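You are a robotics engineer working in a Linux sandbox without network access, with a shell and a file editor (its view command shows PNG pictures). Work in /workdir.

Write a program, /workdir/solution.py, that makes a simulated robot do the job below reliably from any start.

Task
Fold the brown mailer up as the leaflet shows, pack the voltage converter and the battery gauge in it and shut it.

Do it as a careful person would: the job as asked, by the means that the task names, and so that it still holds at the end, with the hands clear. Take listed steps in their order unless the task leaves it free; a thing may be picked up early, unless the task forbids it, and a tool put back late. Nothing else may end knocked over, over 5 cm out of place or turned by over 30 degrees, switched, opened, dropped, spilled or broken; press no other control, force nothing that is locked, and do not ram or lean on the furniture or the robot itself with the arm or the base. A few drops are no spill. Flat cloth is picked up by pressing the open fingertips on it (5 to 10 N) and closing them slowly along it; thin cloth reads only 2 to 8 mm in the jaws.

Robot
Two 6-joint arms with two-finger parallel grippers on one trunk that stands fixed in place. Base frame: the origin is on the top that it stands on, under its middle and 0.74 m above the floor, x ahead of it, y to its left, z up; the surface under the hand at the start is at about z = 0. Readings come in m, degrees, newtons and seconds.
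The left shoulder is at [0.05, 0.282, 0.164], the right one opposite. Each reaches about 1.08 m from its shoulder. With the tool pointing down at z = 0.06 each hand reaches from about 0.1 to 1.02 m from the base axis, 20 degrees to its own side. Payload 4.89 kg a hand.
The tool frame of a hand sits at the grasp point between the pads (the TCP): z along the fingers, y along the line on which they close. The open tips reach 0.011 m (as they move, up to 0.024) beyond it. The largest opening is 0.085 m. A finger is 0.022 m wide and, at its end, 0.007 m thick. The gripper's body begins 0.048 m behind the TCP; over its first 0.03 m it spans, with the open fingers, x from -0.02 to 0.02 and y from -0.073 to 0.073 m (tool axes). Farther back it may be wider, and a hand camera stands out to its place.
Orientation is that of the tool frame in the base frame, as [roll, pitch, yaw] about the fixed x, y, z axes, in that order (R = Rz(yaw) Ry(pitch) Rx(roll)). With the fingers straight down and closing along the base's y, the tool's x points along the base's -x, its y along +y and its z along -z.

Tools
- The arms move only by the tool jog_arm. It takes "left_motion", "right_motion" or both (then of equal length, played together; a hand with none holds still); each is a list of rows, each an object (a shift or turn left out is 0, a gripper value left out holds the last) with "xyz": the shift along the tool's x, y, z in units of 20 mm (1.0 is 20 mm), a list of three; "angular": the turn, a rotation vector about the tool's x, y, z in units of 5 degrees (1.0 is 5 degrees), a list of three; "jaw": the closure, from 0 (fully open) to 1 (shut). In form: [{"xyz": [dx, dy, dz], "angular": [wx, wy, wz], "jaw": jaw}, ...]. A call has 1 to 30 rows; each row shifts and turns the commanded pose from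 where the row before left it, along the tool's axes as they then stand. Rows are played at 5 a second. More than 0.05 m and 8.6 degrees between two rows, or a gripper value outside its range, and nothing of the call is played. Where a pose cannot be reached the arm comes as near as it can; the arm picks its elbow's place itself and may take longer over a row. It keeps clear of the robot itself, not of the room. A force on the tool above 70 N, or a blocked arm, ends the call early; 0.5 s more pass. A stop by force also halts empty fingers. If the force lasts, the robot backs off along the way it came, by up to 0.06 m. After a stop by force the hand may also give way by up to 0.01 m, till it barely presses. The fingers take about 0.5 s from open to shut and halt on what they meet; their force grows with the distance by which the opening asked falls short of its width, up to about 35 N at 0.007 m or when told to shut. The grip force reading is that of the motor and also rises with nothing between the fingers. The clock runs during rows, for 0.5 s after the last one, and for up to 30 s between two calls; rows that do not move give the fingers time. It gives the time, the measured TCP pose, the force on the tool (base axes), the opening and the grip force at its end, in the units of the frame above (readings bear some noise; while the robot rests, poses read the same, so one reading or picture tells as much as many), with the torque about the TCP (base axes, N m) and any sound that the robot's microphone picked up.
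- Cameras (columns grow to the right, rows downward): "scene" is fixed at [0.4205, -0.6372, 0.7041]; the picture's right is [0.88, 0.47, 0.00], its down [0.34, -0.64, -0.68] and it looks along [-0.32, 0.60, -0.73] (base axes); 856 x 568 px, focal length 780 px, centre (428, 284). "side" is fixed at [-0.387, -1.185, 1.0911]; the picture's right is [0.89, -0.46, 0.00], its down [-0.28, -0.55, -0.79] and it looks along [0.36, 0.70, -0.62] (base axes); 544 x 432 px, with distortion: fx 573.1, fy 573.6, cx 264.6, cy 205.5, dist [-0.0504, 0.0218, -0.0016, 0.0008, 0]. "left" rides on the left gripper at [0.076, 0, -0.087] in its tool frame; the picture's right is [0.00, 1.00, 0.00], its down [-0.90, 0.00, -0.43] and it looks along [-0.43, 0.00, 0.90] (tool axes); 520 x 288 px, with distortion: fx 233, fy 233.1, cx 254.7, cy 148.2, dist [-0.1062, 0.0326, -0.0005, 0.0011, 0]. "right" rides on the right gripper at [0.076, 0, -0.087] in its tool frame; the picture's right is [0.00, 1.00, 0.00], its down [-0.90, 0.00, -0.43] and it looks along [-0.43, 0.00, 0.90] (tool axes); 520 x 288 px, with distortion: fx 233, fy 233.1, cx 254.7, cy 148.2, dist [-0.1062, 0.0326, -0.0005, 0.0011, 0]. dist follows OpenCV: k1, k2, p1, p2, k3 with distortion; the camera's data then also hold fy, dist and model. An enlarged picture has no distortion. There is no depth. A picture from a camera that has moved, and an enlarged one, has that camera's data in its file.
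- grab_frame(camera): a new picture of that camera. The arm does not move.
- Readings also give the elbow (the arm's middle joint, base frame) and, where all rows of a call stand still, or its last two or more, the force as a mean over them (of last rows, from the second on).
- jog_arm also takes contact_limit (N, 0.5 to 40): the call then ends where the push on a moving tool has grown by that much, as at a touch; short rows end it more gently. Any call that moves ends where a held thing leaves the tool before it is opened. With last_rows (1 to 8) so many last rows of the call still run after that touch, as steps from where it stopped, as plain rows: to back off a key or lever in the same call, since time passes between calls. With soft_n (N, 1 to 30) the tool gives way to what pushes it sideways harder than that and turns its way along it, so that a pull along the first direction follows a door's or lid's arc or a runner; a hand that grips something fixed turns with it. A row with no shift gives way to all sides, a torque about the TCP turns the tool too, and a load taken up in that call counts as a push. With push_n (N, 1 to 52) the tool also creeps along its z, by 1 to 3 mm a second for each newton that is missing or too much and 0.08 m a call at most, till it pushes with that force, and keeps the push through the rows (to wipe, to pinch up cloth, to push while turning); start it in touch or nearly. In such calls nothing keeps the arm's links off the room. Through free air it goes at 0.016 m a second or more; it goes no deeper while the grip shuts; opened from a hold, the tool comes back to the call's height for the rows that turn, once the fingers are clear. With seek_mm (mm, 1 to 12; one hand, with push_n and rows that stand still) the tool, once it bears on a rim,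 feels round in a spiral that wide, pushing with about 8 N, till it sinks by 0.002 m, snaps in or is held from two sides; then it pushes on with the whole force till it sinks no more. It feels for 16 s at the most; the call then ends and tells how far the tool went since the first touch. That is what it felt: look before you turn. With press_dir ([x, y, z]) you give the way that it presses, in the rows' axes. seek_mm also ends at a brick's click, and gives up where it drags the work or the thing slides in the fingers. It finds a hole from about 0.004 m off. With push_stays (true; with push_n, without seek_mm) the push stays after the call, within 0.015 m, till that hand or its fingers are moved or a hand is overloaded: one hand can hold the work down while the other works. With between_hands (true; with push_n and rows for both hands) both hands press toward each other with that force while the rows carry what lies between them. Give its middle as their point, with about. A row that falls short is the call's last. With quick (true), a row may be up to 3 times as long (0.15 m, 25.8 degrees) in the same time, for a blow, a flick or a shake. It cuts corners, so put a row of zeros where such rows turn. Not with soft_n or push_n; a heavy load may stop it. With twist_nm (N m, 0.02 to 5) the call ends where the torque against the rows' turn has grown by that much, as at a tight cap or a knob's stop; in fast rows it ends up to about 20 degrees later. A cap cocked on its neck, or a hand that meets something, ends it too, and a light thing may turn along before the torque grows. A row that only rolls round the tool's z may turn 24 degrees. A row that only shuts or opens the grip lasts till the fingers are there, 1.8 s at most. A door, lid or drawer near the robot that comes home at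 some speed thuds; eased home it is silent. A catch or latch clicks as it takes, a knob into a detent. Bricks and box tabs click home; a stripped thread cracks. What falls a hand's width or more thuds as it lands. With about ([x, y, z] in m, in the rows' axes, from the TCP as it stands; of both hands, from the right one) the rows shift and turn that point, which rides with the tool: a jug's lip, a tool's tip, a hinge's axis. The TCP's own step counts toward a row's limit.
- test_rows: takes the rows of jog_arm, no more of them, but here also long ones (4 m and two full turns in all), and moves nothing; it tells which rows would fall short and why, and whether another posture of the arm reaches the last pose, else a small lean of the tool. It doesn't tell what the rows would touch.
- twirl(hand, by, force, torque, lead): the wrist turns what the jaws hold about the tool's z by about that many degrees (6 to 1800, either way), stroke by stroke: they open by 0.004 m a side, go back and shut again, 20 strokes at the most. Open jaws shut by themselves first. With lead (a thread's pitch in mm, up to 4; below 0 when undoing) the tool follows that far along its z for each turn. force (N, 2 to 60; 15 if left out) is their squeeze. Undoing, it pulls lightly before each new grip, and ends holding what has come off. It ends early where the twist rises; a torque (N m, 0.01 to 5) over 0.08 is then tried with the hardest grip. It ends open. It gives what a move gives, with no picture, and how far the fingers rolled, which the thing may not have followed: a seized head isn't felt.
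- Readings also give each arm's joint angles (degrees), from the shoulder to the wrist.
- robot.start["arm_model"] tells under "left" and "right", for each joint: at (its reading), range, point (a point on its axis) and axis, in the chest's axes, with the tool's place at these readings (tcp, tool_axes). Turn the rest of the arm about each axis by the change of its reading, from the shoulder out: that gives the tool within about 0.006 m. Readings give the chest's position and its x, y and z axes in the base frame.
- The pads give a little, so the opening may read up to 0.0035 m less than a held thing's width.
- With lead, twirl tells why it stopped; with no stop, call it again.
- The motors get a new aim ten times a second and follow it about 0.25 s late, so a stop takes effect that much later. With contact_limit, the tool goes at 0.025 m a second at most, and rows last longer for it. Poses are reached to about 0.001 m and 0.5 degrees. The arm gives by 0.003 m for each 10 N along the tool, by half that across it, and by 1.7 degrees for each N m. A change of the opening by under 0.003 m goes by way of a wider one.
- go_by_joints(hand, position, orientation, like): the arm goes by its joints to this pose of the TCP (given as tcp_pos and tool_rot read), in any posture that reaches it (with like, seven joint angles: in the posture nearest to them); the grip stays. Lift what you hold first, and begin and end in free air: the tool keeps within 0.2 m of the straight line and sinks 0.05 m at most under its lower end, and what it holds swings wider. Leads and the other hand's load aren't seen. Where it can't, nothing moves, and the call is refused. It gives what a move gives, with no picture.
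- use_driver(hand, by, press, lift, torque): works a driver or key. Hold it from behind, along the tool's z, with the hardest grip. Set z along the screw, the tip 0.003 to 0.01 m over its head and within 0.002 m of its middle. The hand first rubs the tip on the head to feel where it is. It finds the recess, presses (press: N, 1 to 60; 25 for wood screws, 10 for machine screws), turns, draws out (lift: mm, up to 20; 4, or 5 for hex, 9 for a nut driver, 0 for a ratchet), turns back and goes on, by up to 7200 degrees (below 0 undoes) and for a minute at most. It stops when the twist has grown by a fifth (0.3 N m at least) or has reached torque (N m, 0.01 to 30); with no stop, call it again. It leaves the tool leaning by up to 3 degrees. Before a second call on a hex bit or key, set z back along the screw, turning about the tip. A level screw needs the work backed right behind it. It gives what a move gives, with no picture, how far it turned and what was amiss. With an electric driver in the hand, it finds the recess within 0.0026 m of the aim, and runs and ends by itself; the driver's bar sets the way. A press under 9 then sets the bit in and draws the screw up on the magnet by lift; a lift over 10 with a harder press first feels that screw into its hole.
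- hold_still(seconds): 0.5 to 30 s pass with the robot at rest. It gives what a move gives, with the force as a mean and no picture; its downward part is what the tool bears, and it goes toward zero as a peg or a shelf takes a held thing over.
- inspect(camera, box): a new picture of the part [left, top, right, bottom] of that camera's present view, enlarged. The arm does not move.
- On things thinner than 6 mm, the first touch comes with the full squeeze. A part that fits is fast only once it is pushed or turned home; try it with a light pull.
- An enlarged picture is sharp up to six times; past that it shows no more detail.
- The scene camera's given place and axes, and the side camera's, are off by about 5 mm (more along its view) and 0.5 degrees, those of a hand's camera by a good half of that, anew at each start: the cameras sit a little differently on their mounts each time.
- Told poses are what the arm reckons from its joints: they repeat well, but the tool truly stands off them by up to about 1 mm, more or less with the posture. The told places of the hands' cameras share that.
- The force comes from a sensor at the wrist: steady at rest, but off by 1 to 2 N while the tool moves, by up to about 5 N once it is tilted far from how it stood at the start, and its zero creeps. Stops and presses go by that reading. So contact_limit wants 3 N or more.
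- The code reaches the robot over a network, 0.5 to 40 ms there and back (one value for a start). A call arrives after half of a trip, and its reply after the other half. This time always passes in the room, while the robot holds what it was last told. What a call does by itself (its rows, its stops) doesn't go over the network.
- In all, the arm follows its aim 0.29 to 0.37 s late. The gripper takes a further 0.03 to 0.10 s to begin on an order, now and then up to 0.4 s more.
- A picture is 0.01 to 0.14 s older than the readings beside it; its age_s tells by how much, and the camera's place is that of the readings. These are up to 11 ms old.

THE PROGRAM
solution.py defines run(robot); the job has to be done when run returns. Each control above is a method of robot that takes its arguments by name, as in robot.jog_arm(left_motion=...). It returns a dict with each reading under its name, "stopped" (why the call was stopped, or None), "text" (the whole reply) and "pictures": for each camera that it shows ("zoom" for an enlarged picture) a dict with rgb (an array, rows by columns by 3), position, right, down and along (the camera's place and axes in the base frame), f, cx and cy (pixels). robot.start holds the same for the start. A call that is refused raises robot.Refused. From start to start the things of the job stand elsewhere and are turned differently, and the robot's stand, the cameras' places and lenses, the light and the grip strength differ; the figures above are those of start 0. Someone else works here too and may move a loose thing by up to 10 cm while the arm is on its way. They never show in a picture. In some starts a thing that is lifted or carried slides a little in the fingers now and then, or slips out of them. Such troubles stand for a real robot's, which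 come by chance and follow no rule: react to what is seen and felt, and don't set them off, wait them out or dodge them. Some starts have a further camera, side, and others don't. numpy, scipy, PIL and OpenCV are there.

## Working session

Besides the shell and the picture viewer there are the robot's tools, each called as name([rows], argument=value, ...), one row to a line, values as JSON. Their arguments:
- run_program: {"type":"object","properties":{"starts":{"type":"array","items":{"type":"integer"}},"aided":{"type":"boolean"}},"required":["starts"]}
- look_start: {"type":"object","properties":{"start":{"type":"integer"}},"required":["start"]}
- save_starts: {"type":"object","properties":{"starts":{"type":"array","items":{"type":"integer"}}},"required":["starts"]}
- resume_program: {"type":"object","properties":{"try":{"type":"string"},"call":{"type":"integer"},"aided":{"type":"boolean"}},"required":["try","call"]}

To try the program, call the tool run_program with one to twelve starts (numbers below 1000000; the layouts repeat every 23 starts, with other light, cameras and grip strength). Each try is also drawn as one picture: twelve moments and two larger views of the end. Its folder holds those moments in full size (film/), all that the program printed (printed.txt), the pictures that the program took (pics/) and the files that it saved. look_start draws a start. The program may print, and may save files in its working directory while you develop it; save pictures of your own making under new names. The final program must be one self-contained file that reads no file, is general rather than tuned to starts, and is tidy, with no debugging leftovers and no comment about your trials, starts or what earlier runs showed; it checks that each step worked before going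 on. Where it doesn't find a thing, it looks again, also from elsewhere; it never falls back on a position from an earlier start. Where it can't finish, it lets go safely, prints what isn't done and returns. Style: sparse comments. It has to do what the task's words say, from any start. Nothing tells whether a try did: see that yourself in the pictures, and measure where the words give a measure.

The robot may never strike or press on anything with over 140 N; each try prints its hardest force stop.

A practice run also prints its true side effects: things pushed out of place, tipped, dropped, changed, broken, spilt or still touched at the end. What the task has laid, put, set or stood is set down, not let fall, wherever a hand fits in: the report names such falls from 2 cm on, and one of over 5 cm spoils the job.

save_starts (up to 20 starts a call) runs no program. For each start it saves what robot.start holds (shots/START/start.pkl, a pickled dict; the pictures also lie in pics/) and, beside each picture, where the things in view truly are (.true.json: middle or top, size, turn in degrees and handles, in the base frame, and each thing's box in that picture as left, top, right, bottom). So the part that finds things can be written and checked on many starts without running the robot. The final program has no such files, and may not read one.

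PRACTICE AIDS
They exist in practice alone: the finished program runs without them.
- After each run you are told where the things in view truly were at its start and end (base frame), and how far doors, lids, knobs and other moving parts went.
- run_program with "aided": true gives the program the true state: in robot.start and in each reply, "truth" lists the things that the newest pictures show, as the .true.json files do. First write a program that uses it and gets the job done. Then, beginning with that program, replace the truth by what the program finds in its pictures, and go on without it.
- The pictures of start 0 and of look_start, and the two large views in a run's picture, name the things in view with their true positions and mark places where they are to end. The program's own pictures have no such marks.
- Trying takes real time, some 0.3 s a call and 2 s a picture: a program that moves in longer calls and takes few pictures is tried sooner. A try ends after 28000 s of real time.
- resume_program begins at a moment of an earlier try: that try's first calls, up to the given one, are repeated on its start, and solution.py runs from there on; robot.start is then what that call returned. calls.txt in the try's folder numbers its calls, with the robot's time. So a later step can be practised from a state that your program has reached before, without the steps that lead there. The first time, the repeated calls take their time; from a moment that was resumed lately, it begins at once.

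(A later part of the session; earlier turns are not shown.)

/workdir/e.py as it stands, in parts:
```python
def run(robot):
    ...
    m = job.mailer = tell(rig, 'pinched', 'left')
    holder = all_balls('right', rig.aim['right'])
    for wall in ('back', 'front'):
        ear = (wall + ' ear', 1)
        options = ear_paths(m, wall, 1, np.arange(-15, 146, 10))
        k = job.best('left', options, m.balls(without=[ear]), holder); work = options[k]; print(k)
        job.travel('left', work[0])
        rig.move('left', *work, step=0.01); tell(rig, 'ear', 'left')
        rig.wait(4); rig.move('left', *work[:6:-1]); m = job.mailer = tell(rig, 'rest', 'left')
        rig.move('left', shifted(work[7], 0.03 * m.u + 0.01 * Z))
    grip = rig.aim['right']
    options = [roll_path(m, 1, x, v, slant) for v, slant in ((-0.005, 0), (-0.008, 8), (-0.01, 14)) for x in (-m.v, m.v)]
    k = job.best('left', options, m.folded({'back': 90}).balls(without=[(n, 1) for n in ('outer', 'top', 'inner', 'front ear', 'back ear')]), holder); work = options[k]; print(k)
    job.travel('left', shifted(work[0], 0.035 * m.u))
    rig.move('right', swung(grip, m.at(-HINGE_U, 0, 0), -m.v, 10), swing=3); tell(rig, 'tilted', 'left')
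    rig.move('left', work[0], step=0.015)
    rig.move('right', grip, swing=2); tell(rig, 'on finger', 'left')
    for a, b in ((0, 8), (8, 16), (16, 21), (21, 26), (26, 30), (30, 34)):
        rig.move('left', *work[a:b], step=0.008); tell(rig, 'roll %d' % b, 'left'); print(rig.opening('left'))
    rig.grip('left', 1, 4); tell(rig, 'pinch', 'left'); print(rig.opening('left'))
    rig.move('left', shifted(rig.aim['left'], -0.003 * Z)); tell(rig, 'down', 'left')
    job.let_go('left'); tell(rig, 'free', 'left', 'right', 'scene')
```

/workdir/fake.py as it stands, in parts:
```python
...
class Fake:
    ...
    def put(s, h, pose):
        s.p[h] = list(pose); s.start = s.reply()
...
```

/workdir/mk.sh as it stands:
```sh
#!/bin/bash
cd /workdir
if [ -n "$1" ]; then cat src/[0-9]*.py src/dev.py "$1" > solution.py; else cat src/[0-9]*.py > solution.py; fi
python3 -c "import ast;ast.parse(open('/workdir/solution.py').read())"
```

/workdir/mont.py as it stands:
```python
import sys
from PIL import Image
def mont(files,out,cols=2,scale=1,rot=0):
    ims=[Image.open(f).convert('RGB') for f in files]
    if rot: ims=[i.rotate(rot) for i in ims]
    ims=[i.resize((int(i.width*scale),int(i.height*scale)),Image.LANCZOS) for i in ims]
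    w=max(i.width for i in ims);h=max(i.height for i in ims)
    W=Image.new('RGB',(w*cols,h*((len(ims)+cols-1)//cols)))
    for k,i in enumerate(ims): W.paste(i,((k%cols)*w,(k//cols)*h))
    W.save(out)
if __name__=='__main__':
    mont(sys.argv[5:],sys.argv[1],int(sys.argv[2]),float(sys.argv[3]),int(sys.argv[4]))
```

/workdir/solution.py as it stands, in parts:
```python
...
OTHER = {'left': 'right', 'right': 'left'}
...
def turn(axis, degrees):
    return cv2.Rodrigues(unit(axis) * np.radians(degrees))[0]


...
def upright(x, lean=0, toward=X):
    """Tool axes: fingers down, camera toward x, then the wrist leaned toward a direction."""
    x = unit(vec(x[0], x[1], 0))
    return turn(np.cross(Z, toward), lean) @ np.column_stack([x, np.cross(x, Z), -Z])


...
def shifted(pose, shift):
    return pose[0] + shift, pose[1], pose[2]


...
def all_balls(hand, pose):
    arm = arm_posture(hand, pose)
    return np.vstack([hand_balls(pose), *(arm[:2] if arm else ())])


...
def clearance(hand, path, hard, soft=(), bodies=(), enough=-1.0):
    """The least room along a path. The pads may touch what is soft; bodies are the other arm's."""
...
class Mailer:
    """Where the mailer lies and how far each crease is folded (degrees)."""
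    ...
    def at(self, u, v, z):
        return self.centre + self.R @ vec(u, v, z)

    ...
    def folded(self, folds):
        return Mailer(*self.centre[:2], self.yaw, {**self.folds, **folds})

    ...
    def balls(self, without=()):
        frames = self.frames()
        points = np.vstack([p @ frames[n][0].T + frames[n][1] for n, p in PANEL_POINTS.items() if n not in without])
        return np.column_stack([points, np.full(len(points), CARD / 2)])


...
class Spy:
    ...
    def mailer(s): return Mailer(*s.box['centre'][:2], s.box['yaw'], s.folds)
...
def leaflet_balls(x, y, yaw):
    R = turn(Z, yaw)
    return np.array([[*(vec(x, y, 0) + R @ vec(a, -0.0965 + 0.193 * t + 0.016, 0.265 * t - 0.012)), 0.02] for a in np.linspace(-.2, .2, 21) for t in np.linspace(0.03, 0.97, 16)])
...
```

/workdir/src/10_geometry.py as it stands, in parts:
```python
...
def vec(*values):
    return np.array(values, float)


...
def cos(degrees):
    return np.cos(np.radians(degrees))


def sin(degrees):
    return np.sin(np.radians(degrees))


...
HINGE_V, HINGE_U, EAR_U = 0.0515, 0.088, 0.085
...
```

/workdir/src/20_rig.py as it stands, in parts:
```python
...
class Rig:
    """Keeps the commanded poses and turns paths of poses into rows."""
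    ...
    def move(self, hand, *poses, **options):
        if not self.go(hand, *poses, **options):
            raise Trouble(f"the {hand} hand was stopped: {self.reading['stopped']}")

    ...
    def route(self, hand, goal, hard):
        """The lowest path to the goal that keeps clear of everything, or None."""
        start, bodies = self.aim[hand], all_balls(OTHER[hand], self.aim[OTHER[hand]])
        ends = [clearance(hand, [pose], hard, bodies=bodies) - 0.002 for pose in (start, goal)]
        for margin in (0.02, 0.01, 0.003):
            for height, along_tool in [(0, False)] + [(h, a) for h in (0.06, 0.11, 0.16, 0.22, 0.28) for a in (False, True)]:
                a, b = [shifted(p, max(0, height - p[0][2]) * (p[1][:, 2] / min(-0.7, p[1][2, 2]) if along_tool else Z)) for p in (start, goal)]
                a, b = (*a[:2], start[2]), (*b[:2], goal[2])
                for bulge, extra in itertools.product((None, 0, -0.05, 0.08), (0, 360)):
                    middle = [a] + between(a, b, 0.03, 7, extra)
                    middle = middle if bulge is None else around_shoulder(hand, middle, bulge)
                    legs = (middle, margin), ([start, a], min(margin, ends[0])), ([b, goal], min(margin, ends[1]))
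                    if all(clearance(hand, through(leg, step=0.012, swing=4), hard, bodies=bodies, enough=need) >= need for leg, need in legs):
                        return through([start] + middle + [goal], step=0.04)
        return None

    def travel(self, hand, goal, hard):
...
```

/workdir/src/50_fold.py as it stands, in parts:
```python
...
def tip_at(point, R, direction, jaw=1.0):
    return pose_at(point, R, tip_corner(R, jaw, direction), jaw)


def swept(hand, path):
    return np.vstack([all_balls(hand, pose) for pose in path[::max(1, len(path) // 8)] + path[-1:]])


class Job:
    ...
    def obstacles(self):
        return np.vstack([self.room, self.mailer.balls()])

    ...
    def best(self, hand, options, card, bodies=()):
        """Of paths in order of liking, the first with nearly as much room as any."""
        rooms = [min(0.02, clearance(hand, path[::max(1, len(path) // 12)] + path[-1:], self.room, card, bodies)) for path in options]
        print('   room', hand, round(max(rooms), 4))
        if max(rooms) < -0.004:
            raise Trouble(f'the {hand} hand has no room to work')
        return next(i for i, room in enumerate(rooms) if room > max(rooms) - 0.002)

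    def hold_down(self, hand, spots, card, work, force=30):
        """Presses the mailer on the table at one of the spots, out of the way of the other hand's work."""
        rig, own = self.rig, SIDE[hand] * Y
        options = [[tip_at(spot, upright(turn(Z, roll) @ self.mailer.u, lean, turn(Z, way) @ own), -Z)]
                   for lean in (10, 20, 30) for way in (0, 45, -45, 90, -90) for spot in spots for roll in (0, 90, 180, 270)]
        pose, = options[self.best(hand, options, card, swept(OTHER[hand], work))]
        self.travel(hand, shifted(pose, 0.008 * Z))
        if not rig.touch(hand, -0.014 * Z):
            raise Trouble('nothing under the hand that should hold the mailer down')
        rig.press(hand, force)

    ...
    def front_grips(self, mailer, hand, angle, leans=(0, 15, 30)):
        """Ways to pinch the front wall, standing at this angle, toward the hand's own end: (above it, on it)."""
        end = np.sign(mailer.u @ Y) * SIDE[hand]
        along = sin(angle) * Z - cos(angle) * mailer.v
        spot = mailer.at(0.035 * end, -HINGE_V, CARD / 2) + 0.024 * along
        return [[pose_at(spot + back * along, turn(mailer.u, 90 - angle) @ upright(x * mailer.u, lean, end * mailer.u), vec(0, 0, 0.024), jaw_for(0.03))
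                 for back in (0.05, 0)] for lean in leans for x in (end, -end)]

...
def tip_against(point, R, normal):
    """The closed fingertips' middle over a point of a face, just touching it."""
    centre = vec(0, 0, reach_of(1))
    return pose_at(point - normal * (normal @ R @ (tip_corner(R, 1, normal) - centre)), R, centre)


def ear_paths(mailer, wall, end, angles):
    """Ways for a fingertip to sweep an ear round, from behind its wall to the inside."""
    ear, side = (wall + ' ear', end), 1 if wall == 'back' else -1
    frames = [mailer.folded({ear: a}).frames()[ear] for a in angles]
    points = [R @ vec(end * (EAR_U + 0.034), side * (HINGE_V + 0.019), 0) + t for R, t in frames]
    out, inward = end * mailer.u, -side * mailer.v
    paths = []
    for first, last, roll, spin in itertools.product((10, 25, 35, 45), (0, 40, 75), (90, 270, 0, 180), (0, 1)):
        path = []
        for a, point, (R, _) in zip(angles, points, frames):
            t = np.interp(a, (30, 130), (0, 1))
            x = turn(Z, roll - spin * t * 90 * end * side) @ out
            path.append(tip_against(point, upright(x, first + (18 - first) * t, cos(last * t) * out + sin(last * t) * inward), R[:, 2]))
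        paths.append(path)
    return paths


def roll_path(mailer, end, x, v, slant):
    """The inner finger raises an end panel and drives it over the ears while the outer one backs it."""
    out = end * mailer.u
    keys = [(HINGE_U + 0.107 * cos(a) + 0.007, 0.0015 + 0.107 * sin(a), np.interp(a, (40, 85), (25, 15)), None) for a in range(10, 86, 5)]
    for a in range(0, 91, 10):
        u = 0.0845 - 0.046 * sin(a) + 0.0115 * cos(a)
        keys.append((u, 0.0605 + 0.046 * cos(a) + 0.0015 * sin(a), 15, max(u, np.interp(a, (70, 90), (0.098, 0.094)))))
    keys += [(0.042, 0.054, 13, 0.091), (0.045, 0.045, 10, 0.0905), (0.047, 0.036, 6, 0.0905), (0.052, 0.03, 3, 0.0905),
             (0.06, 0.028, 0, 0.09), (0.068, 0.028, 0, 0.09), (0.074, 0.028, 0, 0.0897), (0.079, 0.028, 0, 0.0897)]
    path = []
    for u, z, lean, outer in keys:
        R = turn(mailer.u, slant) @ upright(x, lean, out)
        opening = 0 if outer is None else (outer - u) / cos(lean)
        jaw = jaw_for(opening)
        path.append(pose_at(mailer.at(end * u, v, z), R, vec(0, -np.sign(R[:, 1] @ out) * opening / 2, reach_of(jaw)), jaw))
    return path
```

View /workdir/v.png

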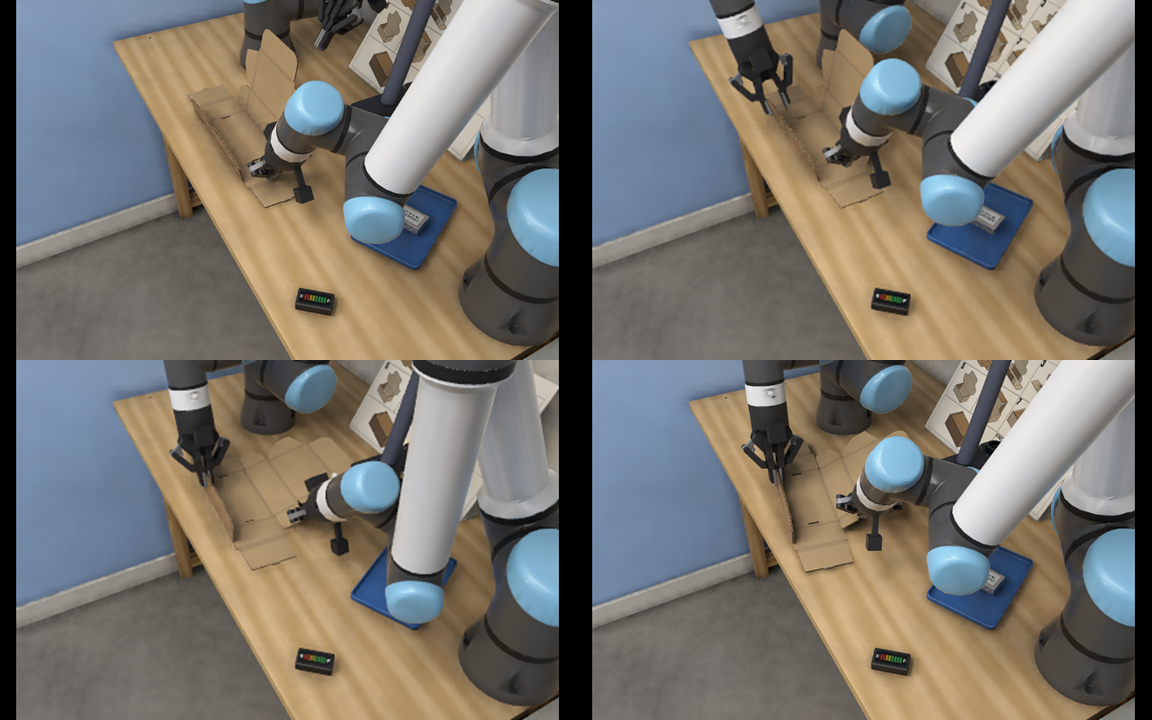

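```bash
cd /workdir; python3 - <<'EOF'
p='src/20_rig.py'; s=open(p).read()
s=s.replace("([b, goal], min(margin, ends[1]))","([b, goal], max(0.001, min(margin, ends[1])))")
s=s.replace("ends = [clearance(hand, [pose], hard, bodies=bodies) - 0.002 for","ends = [clearance(hand, [pose], hard, bodies=bodies) - 0.0015 for")
open(p,'w').write(s)
p='src/50_fold.py'; s=open(p).read()
s=s.replace('''        rooms = [min(0.02, clearance(hand, path[::max(1, len(path) // 12)] + path[-1:], self.room, card, bodies)) for path in options]
''','''        rooms, whole = [], self.obstacles()
        for path in options:
            bar = max(rooms, default=-1)
            room = min(0.02, clearance(hand, path[:1], whole))
            rooms.append(room if room < bar else min(room, clearance(hand, path[::max(1, len(path) // 14)] + path[-1:], self.room, card, bodies, bar)))
            if rooms[-1] >= 0.02:
                break
''')
s=s.replace('''        options = [[tip_at(spot, upright(turn(Z, roll) @ self.mailer.u, lean, turn(Z, way) @ own), -Z)]
                   for lean in (10, 20, 30) for way in (0, 45, -45, 90, -90) for spot in spots for roll in (0, 90, 180, 270)]
        pose, = options[self.best(hand, options, card, swept(OTHER[hand], work))]
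        self.travel(hand, shifted(pose, 0.008 * Z))
''','''        options = [[tip_at(spot + height * Z, upright(turn(Z, roll) @ self.mailer.u, lean, turn(Z, way) @ own), -Z) for height in (0.025, 0.007, 0)]
                   for lean in (10, 20, 30) for way in (0, 45, -45, 90, -90) for spot in spots for roll in (0, 90, 180, 270)]
        path = options[self.best(hand, options, card, swept(OTHER[hand], work))]
        self.travel(hand, path[0])
        rig.move(hand, path[1])
''')
s=s.replace("        paths.append(path)\n    return paths","        paths.append([shifted(path[0], 0.045 * out)] + path)\n    return paths")
s=s.replace("jaw), jaw))\n    return path\n","jaw), jaw))\n    return [shifted(path[0], 0.04 * out)] + path\n")
open(p,'w').write(s)
s=open('e.py').read()
s=s.replace("job.travel('left', shifted(work[0], 0.035 * m.u))","job.travel('left', work.pop(0))").replace("work[:6:-1]","work[:7:-1]").replace("work[7]","work[8]")
open('e.py','w').write(s)
EOF
./mk.sh e.py
cat > t.py <<'EOF'
from solution import *
from fake import Fake
f=Fake(); m=Mailer(.26,-.151,90,{'front':89,'back':74})
job=Job(f); job.mailer=m; job.room = leaflet_balls(-.163, -.091, 88)
f.put('left',tip_at(m.at(.15,.0,.05),upright(Y,10,Y),-Z))
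g=job.front_grips(m,'right',89,leans=(15,))[0]
f.put('right',(*g[1][:2],1)); job.rig=Rig(f); rig=job.rig
holder = all_balls('right', rig.aim['right'])
for wall in ('back', 'front'):
    ear = (wall + ' ear', 1)
    options = ear_paths(m, wall, 1, np.arange(-15, 146, 10))
    t=time.time()
    k = job.best('left', options, m.balls(without=[ear]), holder); work = options[k]; print(list(itertools.product((10, 25, 35, 45), (0, 40, 75), (90, 270, 0, 180), (0, 1)))[k],time.time()-t)
    print([round(clearance('left',[p],job.room,m.balls(without=[ear]),holder),3) for p in work])
    job.travel('left', work[0]); rig.move('left',*work); rig.move('left', *work[:7:-1]); rig.move('left', shifted(work[8], 0.03 * m.u + 0.01 * Z))
    m=job.mailer=m.folded({ear:80})
options = [roll_path(m, 1, x, v, slant) for v, slant in ((-0.005, 0), (-0.008, 8), (-0.01, 14)) for x in (-m.v, m.v)]
card=m.folded({'back': 90}).balls(without=[(n, 1) for n in ('outer', 'top', 'inner', 'front ear', 'back ear')])
k = job.best('left', options, card, holder); work = options[k]; print(k)
print([round(clearance('left',[p],job.room,card,holder),3) for p in work])
job.travel('left', work[0])
EOF
python3 t.py | sed 's/np.float64//g'
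```

```text
   room left -0.0024
(25, 0, 0, 1) 0.44147229194641113
[(0.024), (-0.004), (0.003), (0.007), (0.01), (0.011), (0.012), (0.014), (0.016), (0.019), (0.019), (0.017), (0.016), (0.014), (0.012), (0.009), (0.007), (0.004)]
   room left 0.0173
(25, 0, 270, 0) 1.1207852363586426
[(0.024), (0.024), (0.024), (0.024), (0.024), (0.024), (0.024), (0.024), (0.024), (0.024), (0.024), (0.022), (0.02), (0.019), (0.018), (0.017), (0.019), (0.017)]
   room left 0.0158
2
[(0.024), (0.024), (0.024), (0.024), (0.024), (0.024), (0.024), (0.024), (0.024), (0.024), (0.024), (0.024), (0.024), (0.024), (0.024), (0.024), (0.024), (0.024), (0.024), (0.024), (0.024), (0.024), (0.024), (0.024), (0.023), (0.02), (0.018), (0.017), (0.016), (0.017), (0.017), (0.017), (0.017), (0.017)]
```

```bash
cd /workdir; python3 - <<'EOF'
p='src/50_fold.py'; s=open(p).read()
a=s.index("def ear_paths"); b=s.index("def roll_path")
s=s[:a]+'''def ear_paths(mailer, wall, end, angles):
    """Ways for a fingertip to sweep an ear round, from behind its wall to the inside."""
    ear, side = (wall + ' ear', end), 1 if wall == 'back' else -1
    frames = [mailer.folded({ear: a}).frames()[ear] for a in angles]
    share = np.interp(angles, (20, 130), (0, 1))
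    points = [R @ vec(end * (EAR_U + 0.039 - 0.003 * t), side * (HINGE_V + 0.019), 0) + shift for t, (R, shift) in zip(share, frames)]
    out, inward = end * mailer.u, -side * mailer.v
    for lean, first, last, roll, spin in itertools.product((15, 25, 35), (0, -40), (30, 75), (90, 270, 0, 180), (0, 90)):
        path = []
        for t, point, (R, _) in zip(share, points, frames):
            x, way = turn(Z, roll - spin * t * end * side) @ out, first + (last - first) * t
            path.append(tip_against(point, upright(x, lean + (18 - lean) * t, cos(way) * out + sin(way) * inward), R[:, 2]))
        yield [shifted(path[0], 0.04 * out)] + path


'''+s[b:]
open(p,'w').write(s)
for p in ('t.py','e.py'):
    s=open(p).read()
    s=s.replace("options = ear_paths(m, wall, 1, np.arange(-15, 146, 10))","options = list(ear_paths(m, wall, 1, np.arange(-15, 146, 10)))").replace("(10, 25, 35, 45), (0, 40, 75), (90, 270, 0, 180), (0, 1)","(15, 25, 35), (0, -40), (30, 75), (90, 270, 0, 180), (0, 90)")
    open(p,'w').write(s)
EOF
./mk.sh e.py; python3 t.py | sed 's/np.float64//g' | head -6
```

```text
   room left 0.0007
(35, -40, 30, 0, 90) 0.9681193828582764
[(0.024), (0.014), (0.01), (0.006), (0.003), (-0.0), (-0.001), (0.002), (0.006), (0.011), (0.015), (0.02), (0.024), (0.024), (0.024), (0.024), (0.024), (0.024)]
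   room left 0.0119
(15, 0, 30, 270, 0) 2.2095632553100586
[(0.024), (0.024), (0.024), (0.024), (0.024), (0.024), (0.024), (0.024), (0.024), (0.024), (0.021), (0.016), (0.014), (0.013), (0.012), (0.012), (0.013), (0.015)]
```

resume_program(try="022_start1", call=65, aided=true)

```text
start 1: the program ran to its end; ended at 223 s after 48 calls; force stops 0; side effects: post mailer front is still touched; picture: runs/024_start1/film.png
truly, at the start (base frame, m): brown mailer middle [0.217, -0.124, 0.002], turned 110.0 degrees; voltage converter middle [0.095, 0.209, 0.012], turned -68.0 degrees; brown mailer inside top [0.214, -0.125, 0.003], turned 110.0 degrees; battery gauge middle [0.33, 0.281, 0.009], turned 140.0 degrees; brown mailer left front ear middle [0.328, -0.198, 0.002], turned to -0.0 degrees (shut 90.0, open 0.0); brown mailer front wall middle [0.293, -0.097, 0.002], turned to 0.0 degrees (shut 90.0, open 0.0); brown mailer left inner wall middle [0.279, -0.296, 0.002], turned to -0.0 degrees (shut 90.0, open 0.0); brown mailer left wall top middle [0.268, -0.266, 0.002], turned to -0.0 degrees (shut 90.0, open 0.0)
truly, at the end (base frame, m): brown mailer middle [0.261, -0.151, 0.003], turned 90.0 degrees; voltage converter middle [0.095, 0.209, 0.012], turned -68.0 degrees; brown mailer inside top [0.257, -0.151, 0.004], turned 90.0 degrees; battery gauge middle [0.33, 0.281, 0.009], turned 140.0 degrees; brown mailer front wall middle [0.313, -0.151, 0.032], turned to 89.0 degrees (shut 90.0, open 0.0); brown mailer left front ear middle [0.313, -0.258, 0.033], turned to -1.0 degrees (shut 90.0, open 0.0); brown mailer right front ear middle [0.291, -0.063, 0.03], turned to 82.3 degrees (shut 90.0, open 0.0); brown mailer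 right back ear middle [0.221, -0.062, 0.036], turned to 80.9 degrees (shut 90.0, open 0.0); brown mailer left outer wall middle [0.261, -0.269, 0.005], turned to 0.8 degrees (shut 90.0, open 0.0); brown mailer right outer wall middle [0.261, -0.033, 0.002], turned to 1.1 degrees (shut 90.0, open 0.0); brown mailer right lid wing middle [0.172, -0.051, 0.104], turned to 0.9 degrees (shut 90.0, open 0.0); brown mailer right wall top middle [0.261, 0.0, 0.002], turned to -0.1 degrees (shut 90.0, open 0.0); brown mailer back wall middle [0.199, -0.151, 0.031], turned to 69.5 degrees (shut 90.0, open 0.0); brown mailer left wall top middle [0.261, -0.302, 0.006], turned to 1.2 degrees (shut 90.0, open 0.0); brown mailer left back ear middle [0.199, -0.258, 0.031], turned to 0.0 degrees (shut 90.0, open 0.0); brown mailer lid middle [0.172, -0.149, 0.105], turned to 0.7 degrees (shut 90.0, open 0.0)
truly, parts that move: brown mailer left front ear turns from 90 (shut) to 0 (open) degrees: -0 at the start, -1 to -0 on the way, -1 at the end; brown mailer front wall turns from 90 (shut) to 0 (open) degrees: 0 at the start, 0 to 89.2 on the way, 89 at the end; brown mailer left inner wall turns from 90 (shut) to 0 (open) degrees: -0 at the start, -0 to 0.3 on the way, 0.3 at the end; brown mailer left wall top turns from 90 (shut) to 0 (open) degrees: -0 at the start, -0 to 4.2 on the way, 1.2 at the end; brown mailer right wall top turns from 90 (shut) to 0 (open) degrees: 0.6 at the start, -4 to 0.6 on the way, -0.1 at the end; brown mailer right inner wall turns from 90 (shut) to 0 (open) degrees: -0 at the start, -3.4 to -0 on the way, -0.2 at the end; brown mailer right outer wall turns from 90 (shut) to 0 (open) degrees: -0.1 at the start, -9.2 to 1.2 on the way, 1.1 at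 the end; brown mailer right front ear turns from 90 (shut) to 0 (open) degrees: -1 at the start, -1 to 142.7 on the way, 82.3 at the end
[0] t=144 start [0.261, -0.151, 0.002] 90.0 tilt 0 front=79 back=76 | l F[ 4.   3.3 24.8] r F[-1.  -2.3 -1.2]
   room right 0.02
[6] t=156 pinched [0.26, -0.151, 0.002] 90.0 tilt 0 front=89 back=73 | l F[2.7 0.  2.3] r F[ 0.7  0.6 -0.8]
   room left 0.0008
85
[10] t=168 ear [0.26, -0.152, 0.002] 90.0 tilt 0 be+=140 front=89 back=72 | l F[ 2.5 -0.6  1.7] r F[-0.8  0.9 -0.2]
[13] t=176 rest [0.261, -0.151, 0.002] 90.0 tilt 0 be+=81 front=89 back=70 | l F[ 2.1 -0.6  1.6] r F[ 0.1  1.1 -0.5]
   room left 0.0138
2
[17] t=187 ear [0.26, -0.151, 0.002] 90.0 tilt 0 fe+=143 be+=81 front=89 back=70 | l F[ 2.5 -0.4  1. ] r F[-0.2  0.4 -0.6]
[20] t=194 rest [0.26, -0.151, 0.002] 90.0 tilt 0 fe+=82 be+=81 front=89 back=70 | l F[ 1.5 -0.4  1. ] r F[ 0.5  0.1 -0.2]
   room left 0.0153
2
[24] t=199 tilted [0.261, -0.154, 0.017] 90.0 tilt 7 t+=-4 i+=-3 o+=-9 fe+=82 be+=81 front=89 back=70 o-=3 t-=4 | l F[ 1.8 -0.2  2.3] r F[2.6 1.  4.1]
[27] t=202 on finger [0.261, -0.151, 0.003] 90.0 tilt 1 fe+=82 be+=81 front=89 back=70 | l F[2.2 0.1 1.6] r F[-1.9  0.9  4. ]
[29] t=205 roll 8 [0.261, -0.151, 0.003] 90.0 tilt 1 fe+=82 be+=81 front=89 back=70 | l F[ 2.4 -0.1  1.5] r F[-0.7  0.3  3.3]
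0.0
[31] t=210 roll 16 [0.261, -0.151, 0.003] 90.0 tilt 1 fe+=82 be+=81 front=89 back=70 | l F[2.  0.1 1.6] r F[-0.3  0.4  3.8]
0.002
[33] t=212 roll 21 [0.261, -0.151, 0.003] 90.0 tilt 1 fe+=82 be+=81 front=89 back=70 | l F[ 1.7 -0.4  1.6] r F[-0.   0.8  3.8]
0.0428
[35] t=214 roll 26 [0.261, -0.151, 0.003] 90.0 tilt 1 fe+=84 be+=81 front=89 back=70 | l F[ 1.6 -0.2  1.9] r F[-0.3  0.5  3.4]
0.0503
[37] t=216 roll 30 [0.261, -0.151, 0.003] 90.0 tilt 1 fe+=85 be+=81 front=89 back=70 | l F[ 0.5 -0.3  0.4] r F[0.2 0.7 3.3]
0.0304
[39] t=217 roll 34 [0.261, -0.151, 0.003] 90.0 tilt 1 fe+=86 be+=81 front=89 back=70 | l F[ 0.1 -0.4  0.5] r F[-0.   0.8  3.7]
0.0112
[41] t=219 pinch [0.261, -0.151, 0.003] 90.0 tilt 1 fe+=90 be+=81 front=89 back=70 | l F[2.7 0.1 0.3] r F[-1.2  1.1  2.6]
0.0032
[43] t=220 down [0.261, -0.151, 0.003] 90.0 tilt 1 fe+=90 be+=81 front=89 back=70 | l F[3.2 1.9 7.5] r F[-1.   0.8  2. ]
[48] t=222 free [0.261, -0.151, 0.003] 90.0 tilt 1 fe+=82 be+=81 front=89 back=70 | l F[ 0.  -0.3  0.3] r F[-0.4  0.9  2.9]
```

```bash
cd /workdir; ls runs/024_start1/pics/*.png runs/024_start1/film | tr '\n' ' '; python3 mont.py v.png 2 1.2 0 $(ls runs/024_start1/pics/*left.png | tail -12 | head -4)
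```

```text
runs/024_start1/pics/087_scene.png runs/024_start1/pics/094_left.png runs/024_start1/pics/099_left.png runs/024_start1/pics/103_left.png runs/024_start1/pics/108_left.png runs/024_start1/pics/111_left.png runs/024_start1/pics/116_left.png runs/024_start1/pics/119_left.png runs/024_start1/pics/121_left.png runs/024_start1/pics/124_left.png runs/024_start1/pics/126_left.png runs/024_start1/pics/128_left.png runs/024_start1/pics/130_left.png runs/024_start1/pics/132_left.png runs/024_start1/pics/134_left.png runs/024_start1/pics/136_left.png runs/024_start1/pics/140_left.png runs/024_start1/pics/141_right.png runs/024_start1/pics/142_scene.png  runs/024_start1/film: 00_144s.png 01_144s.png 02_152s.png 03_167s.png 04_176s.png 05_187s.png 06_187s.png 07_197s.png 08_210s.png 09_221s.png 10_223s.png 11_223s.png 
```

View /workdir/v.png

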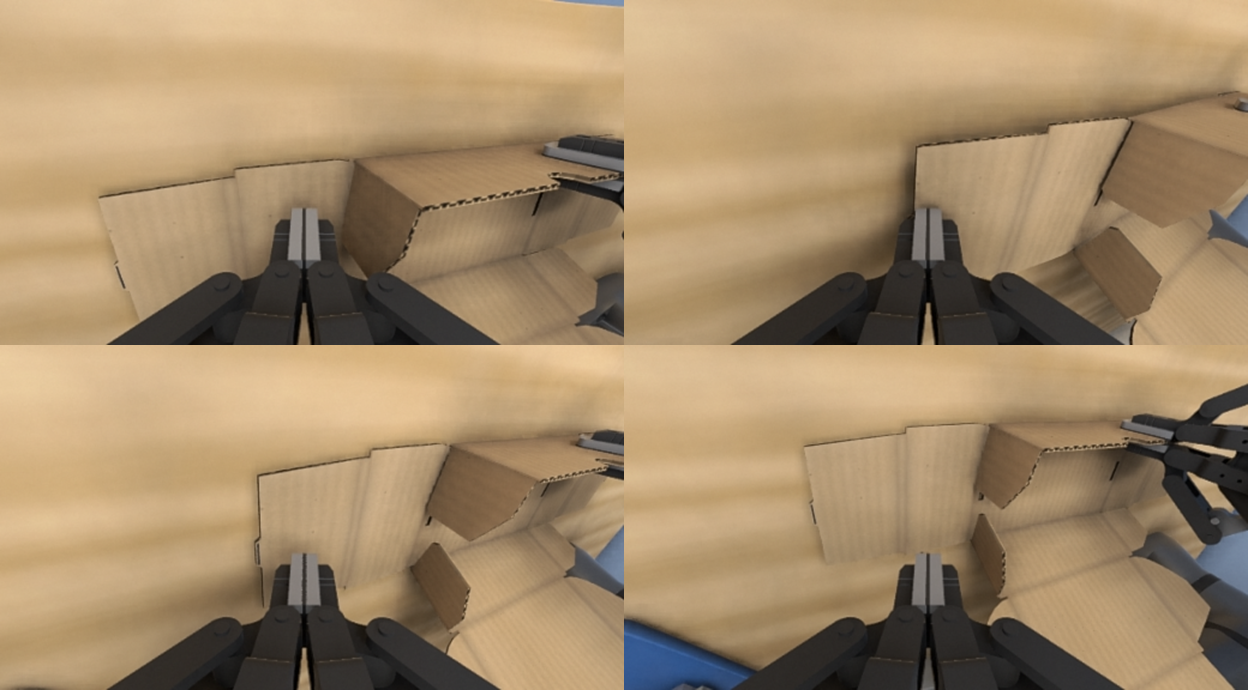

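```bash
cd /workdir; ls; wc -l src/*.py e.py fake.py t.py
```

```text
dev.py
e.py
fake.py
lay.py
mk.sh
mont.py
old
pics
runs
shots
solution.py
src
start0
t.py
v.png
v2.png
  260 src/10_geometry.py
  103 src/20_rig.py
  172 src/50_fold.py
   45 src/dev.py
   31 e.py
   30 fake.py
   21 t.py
  662 total
```

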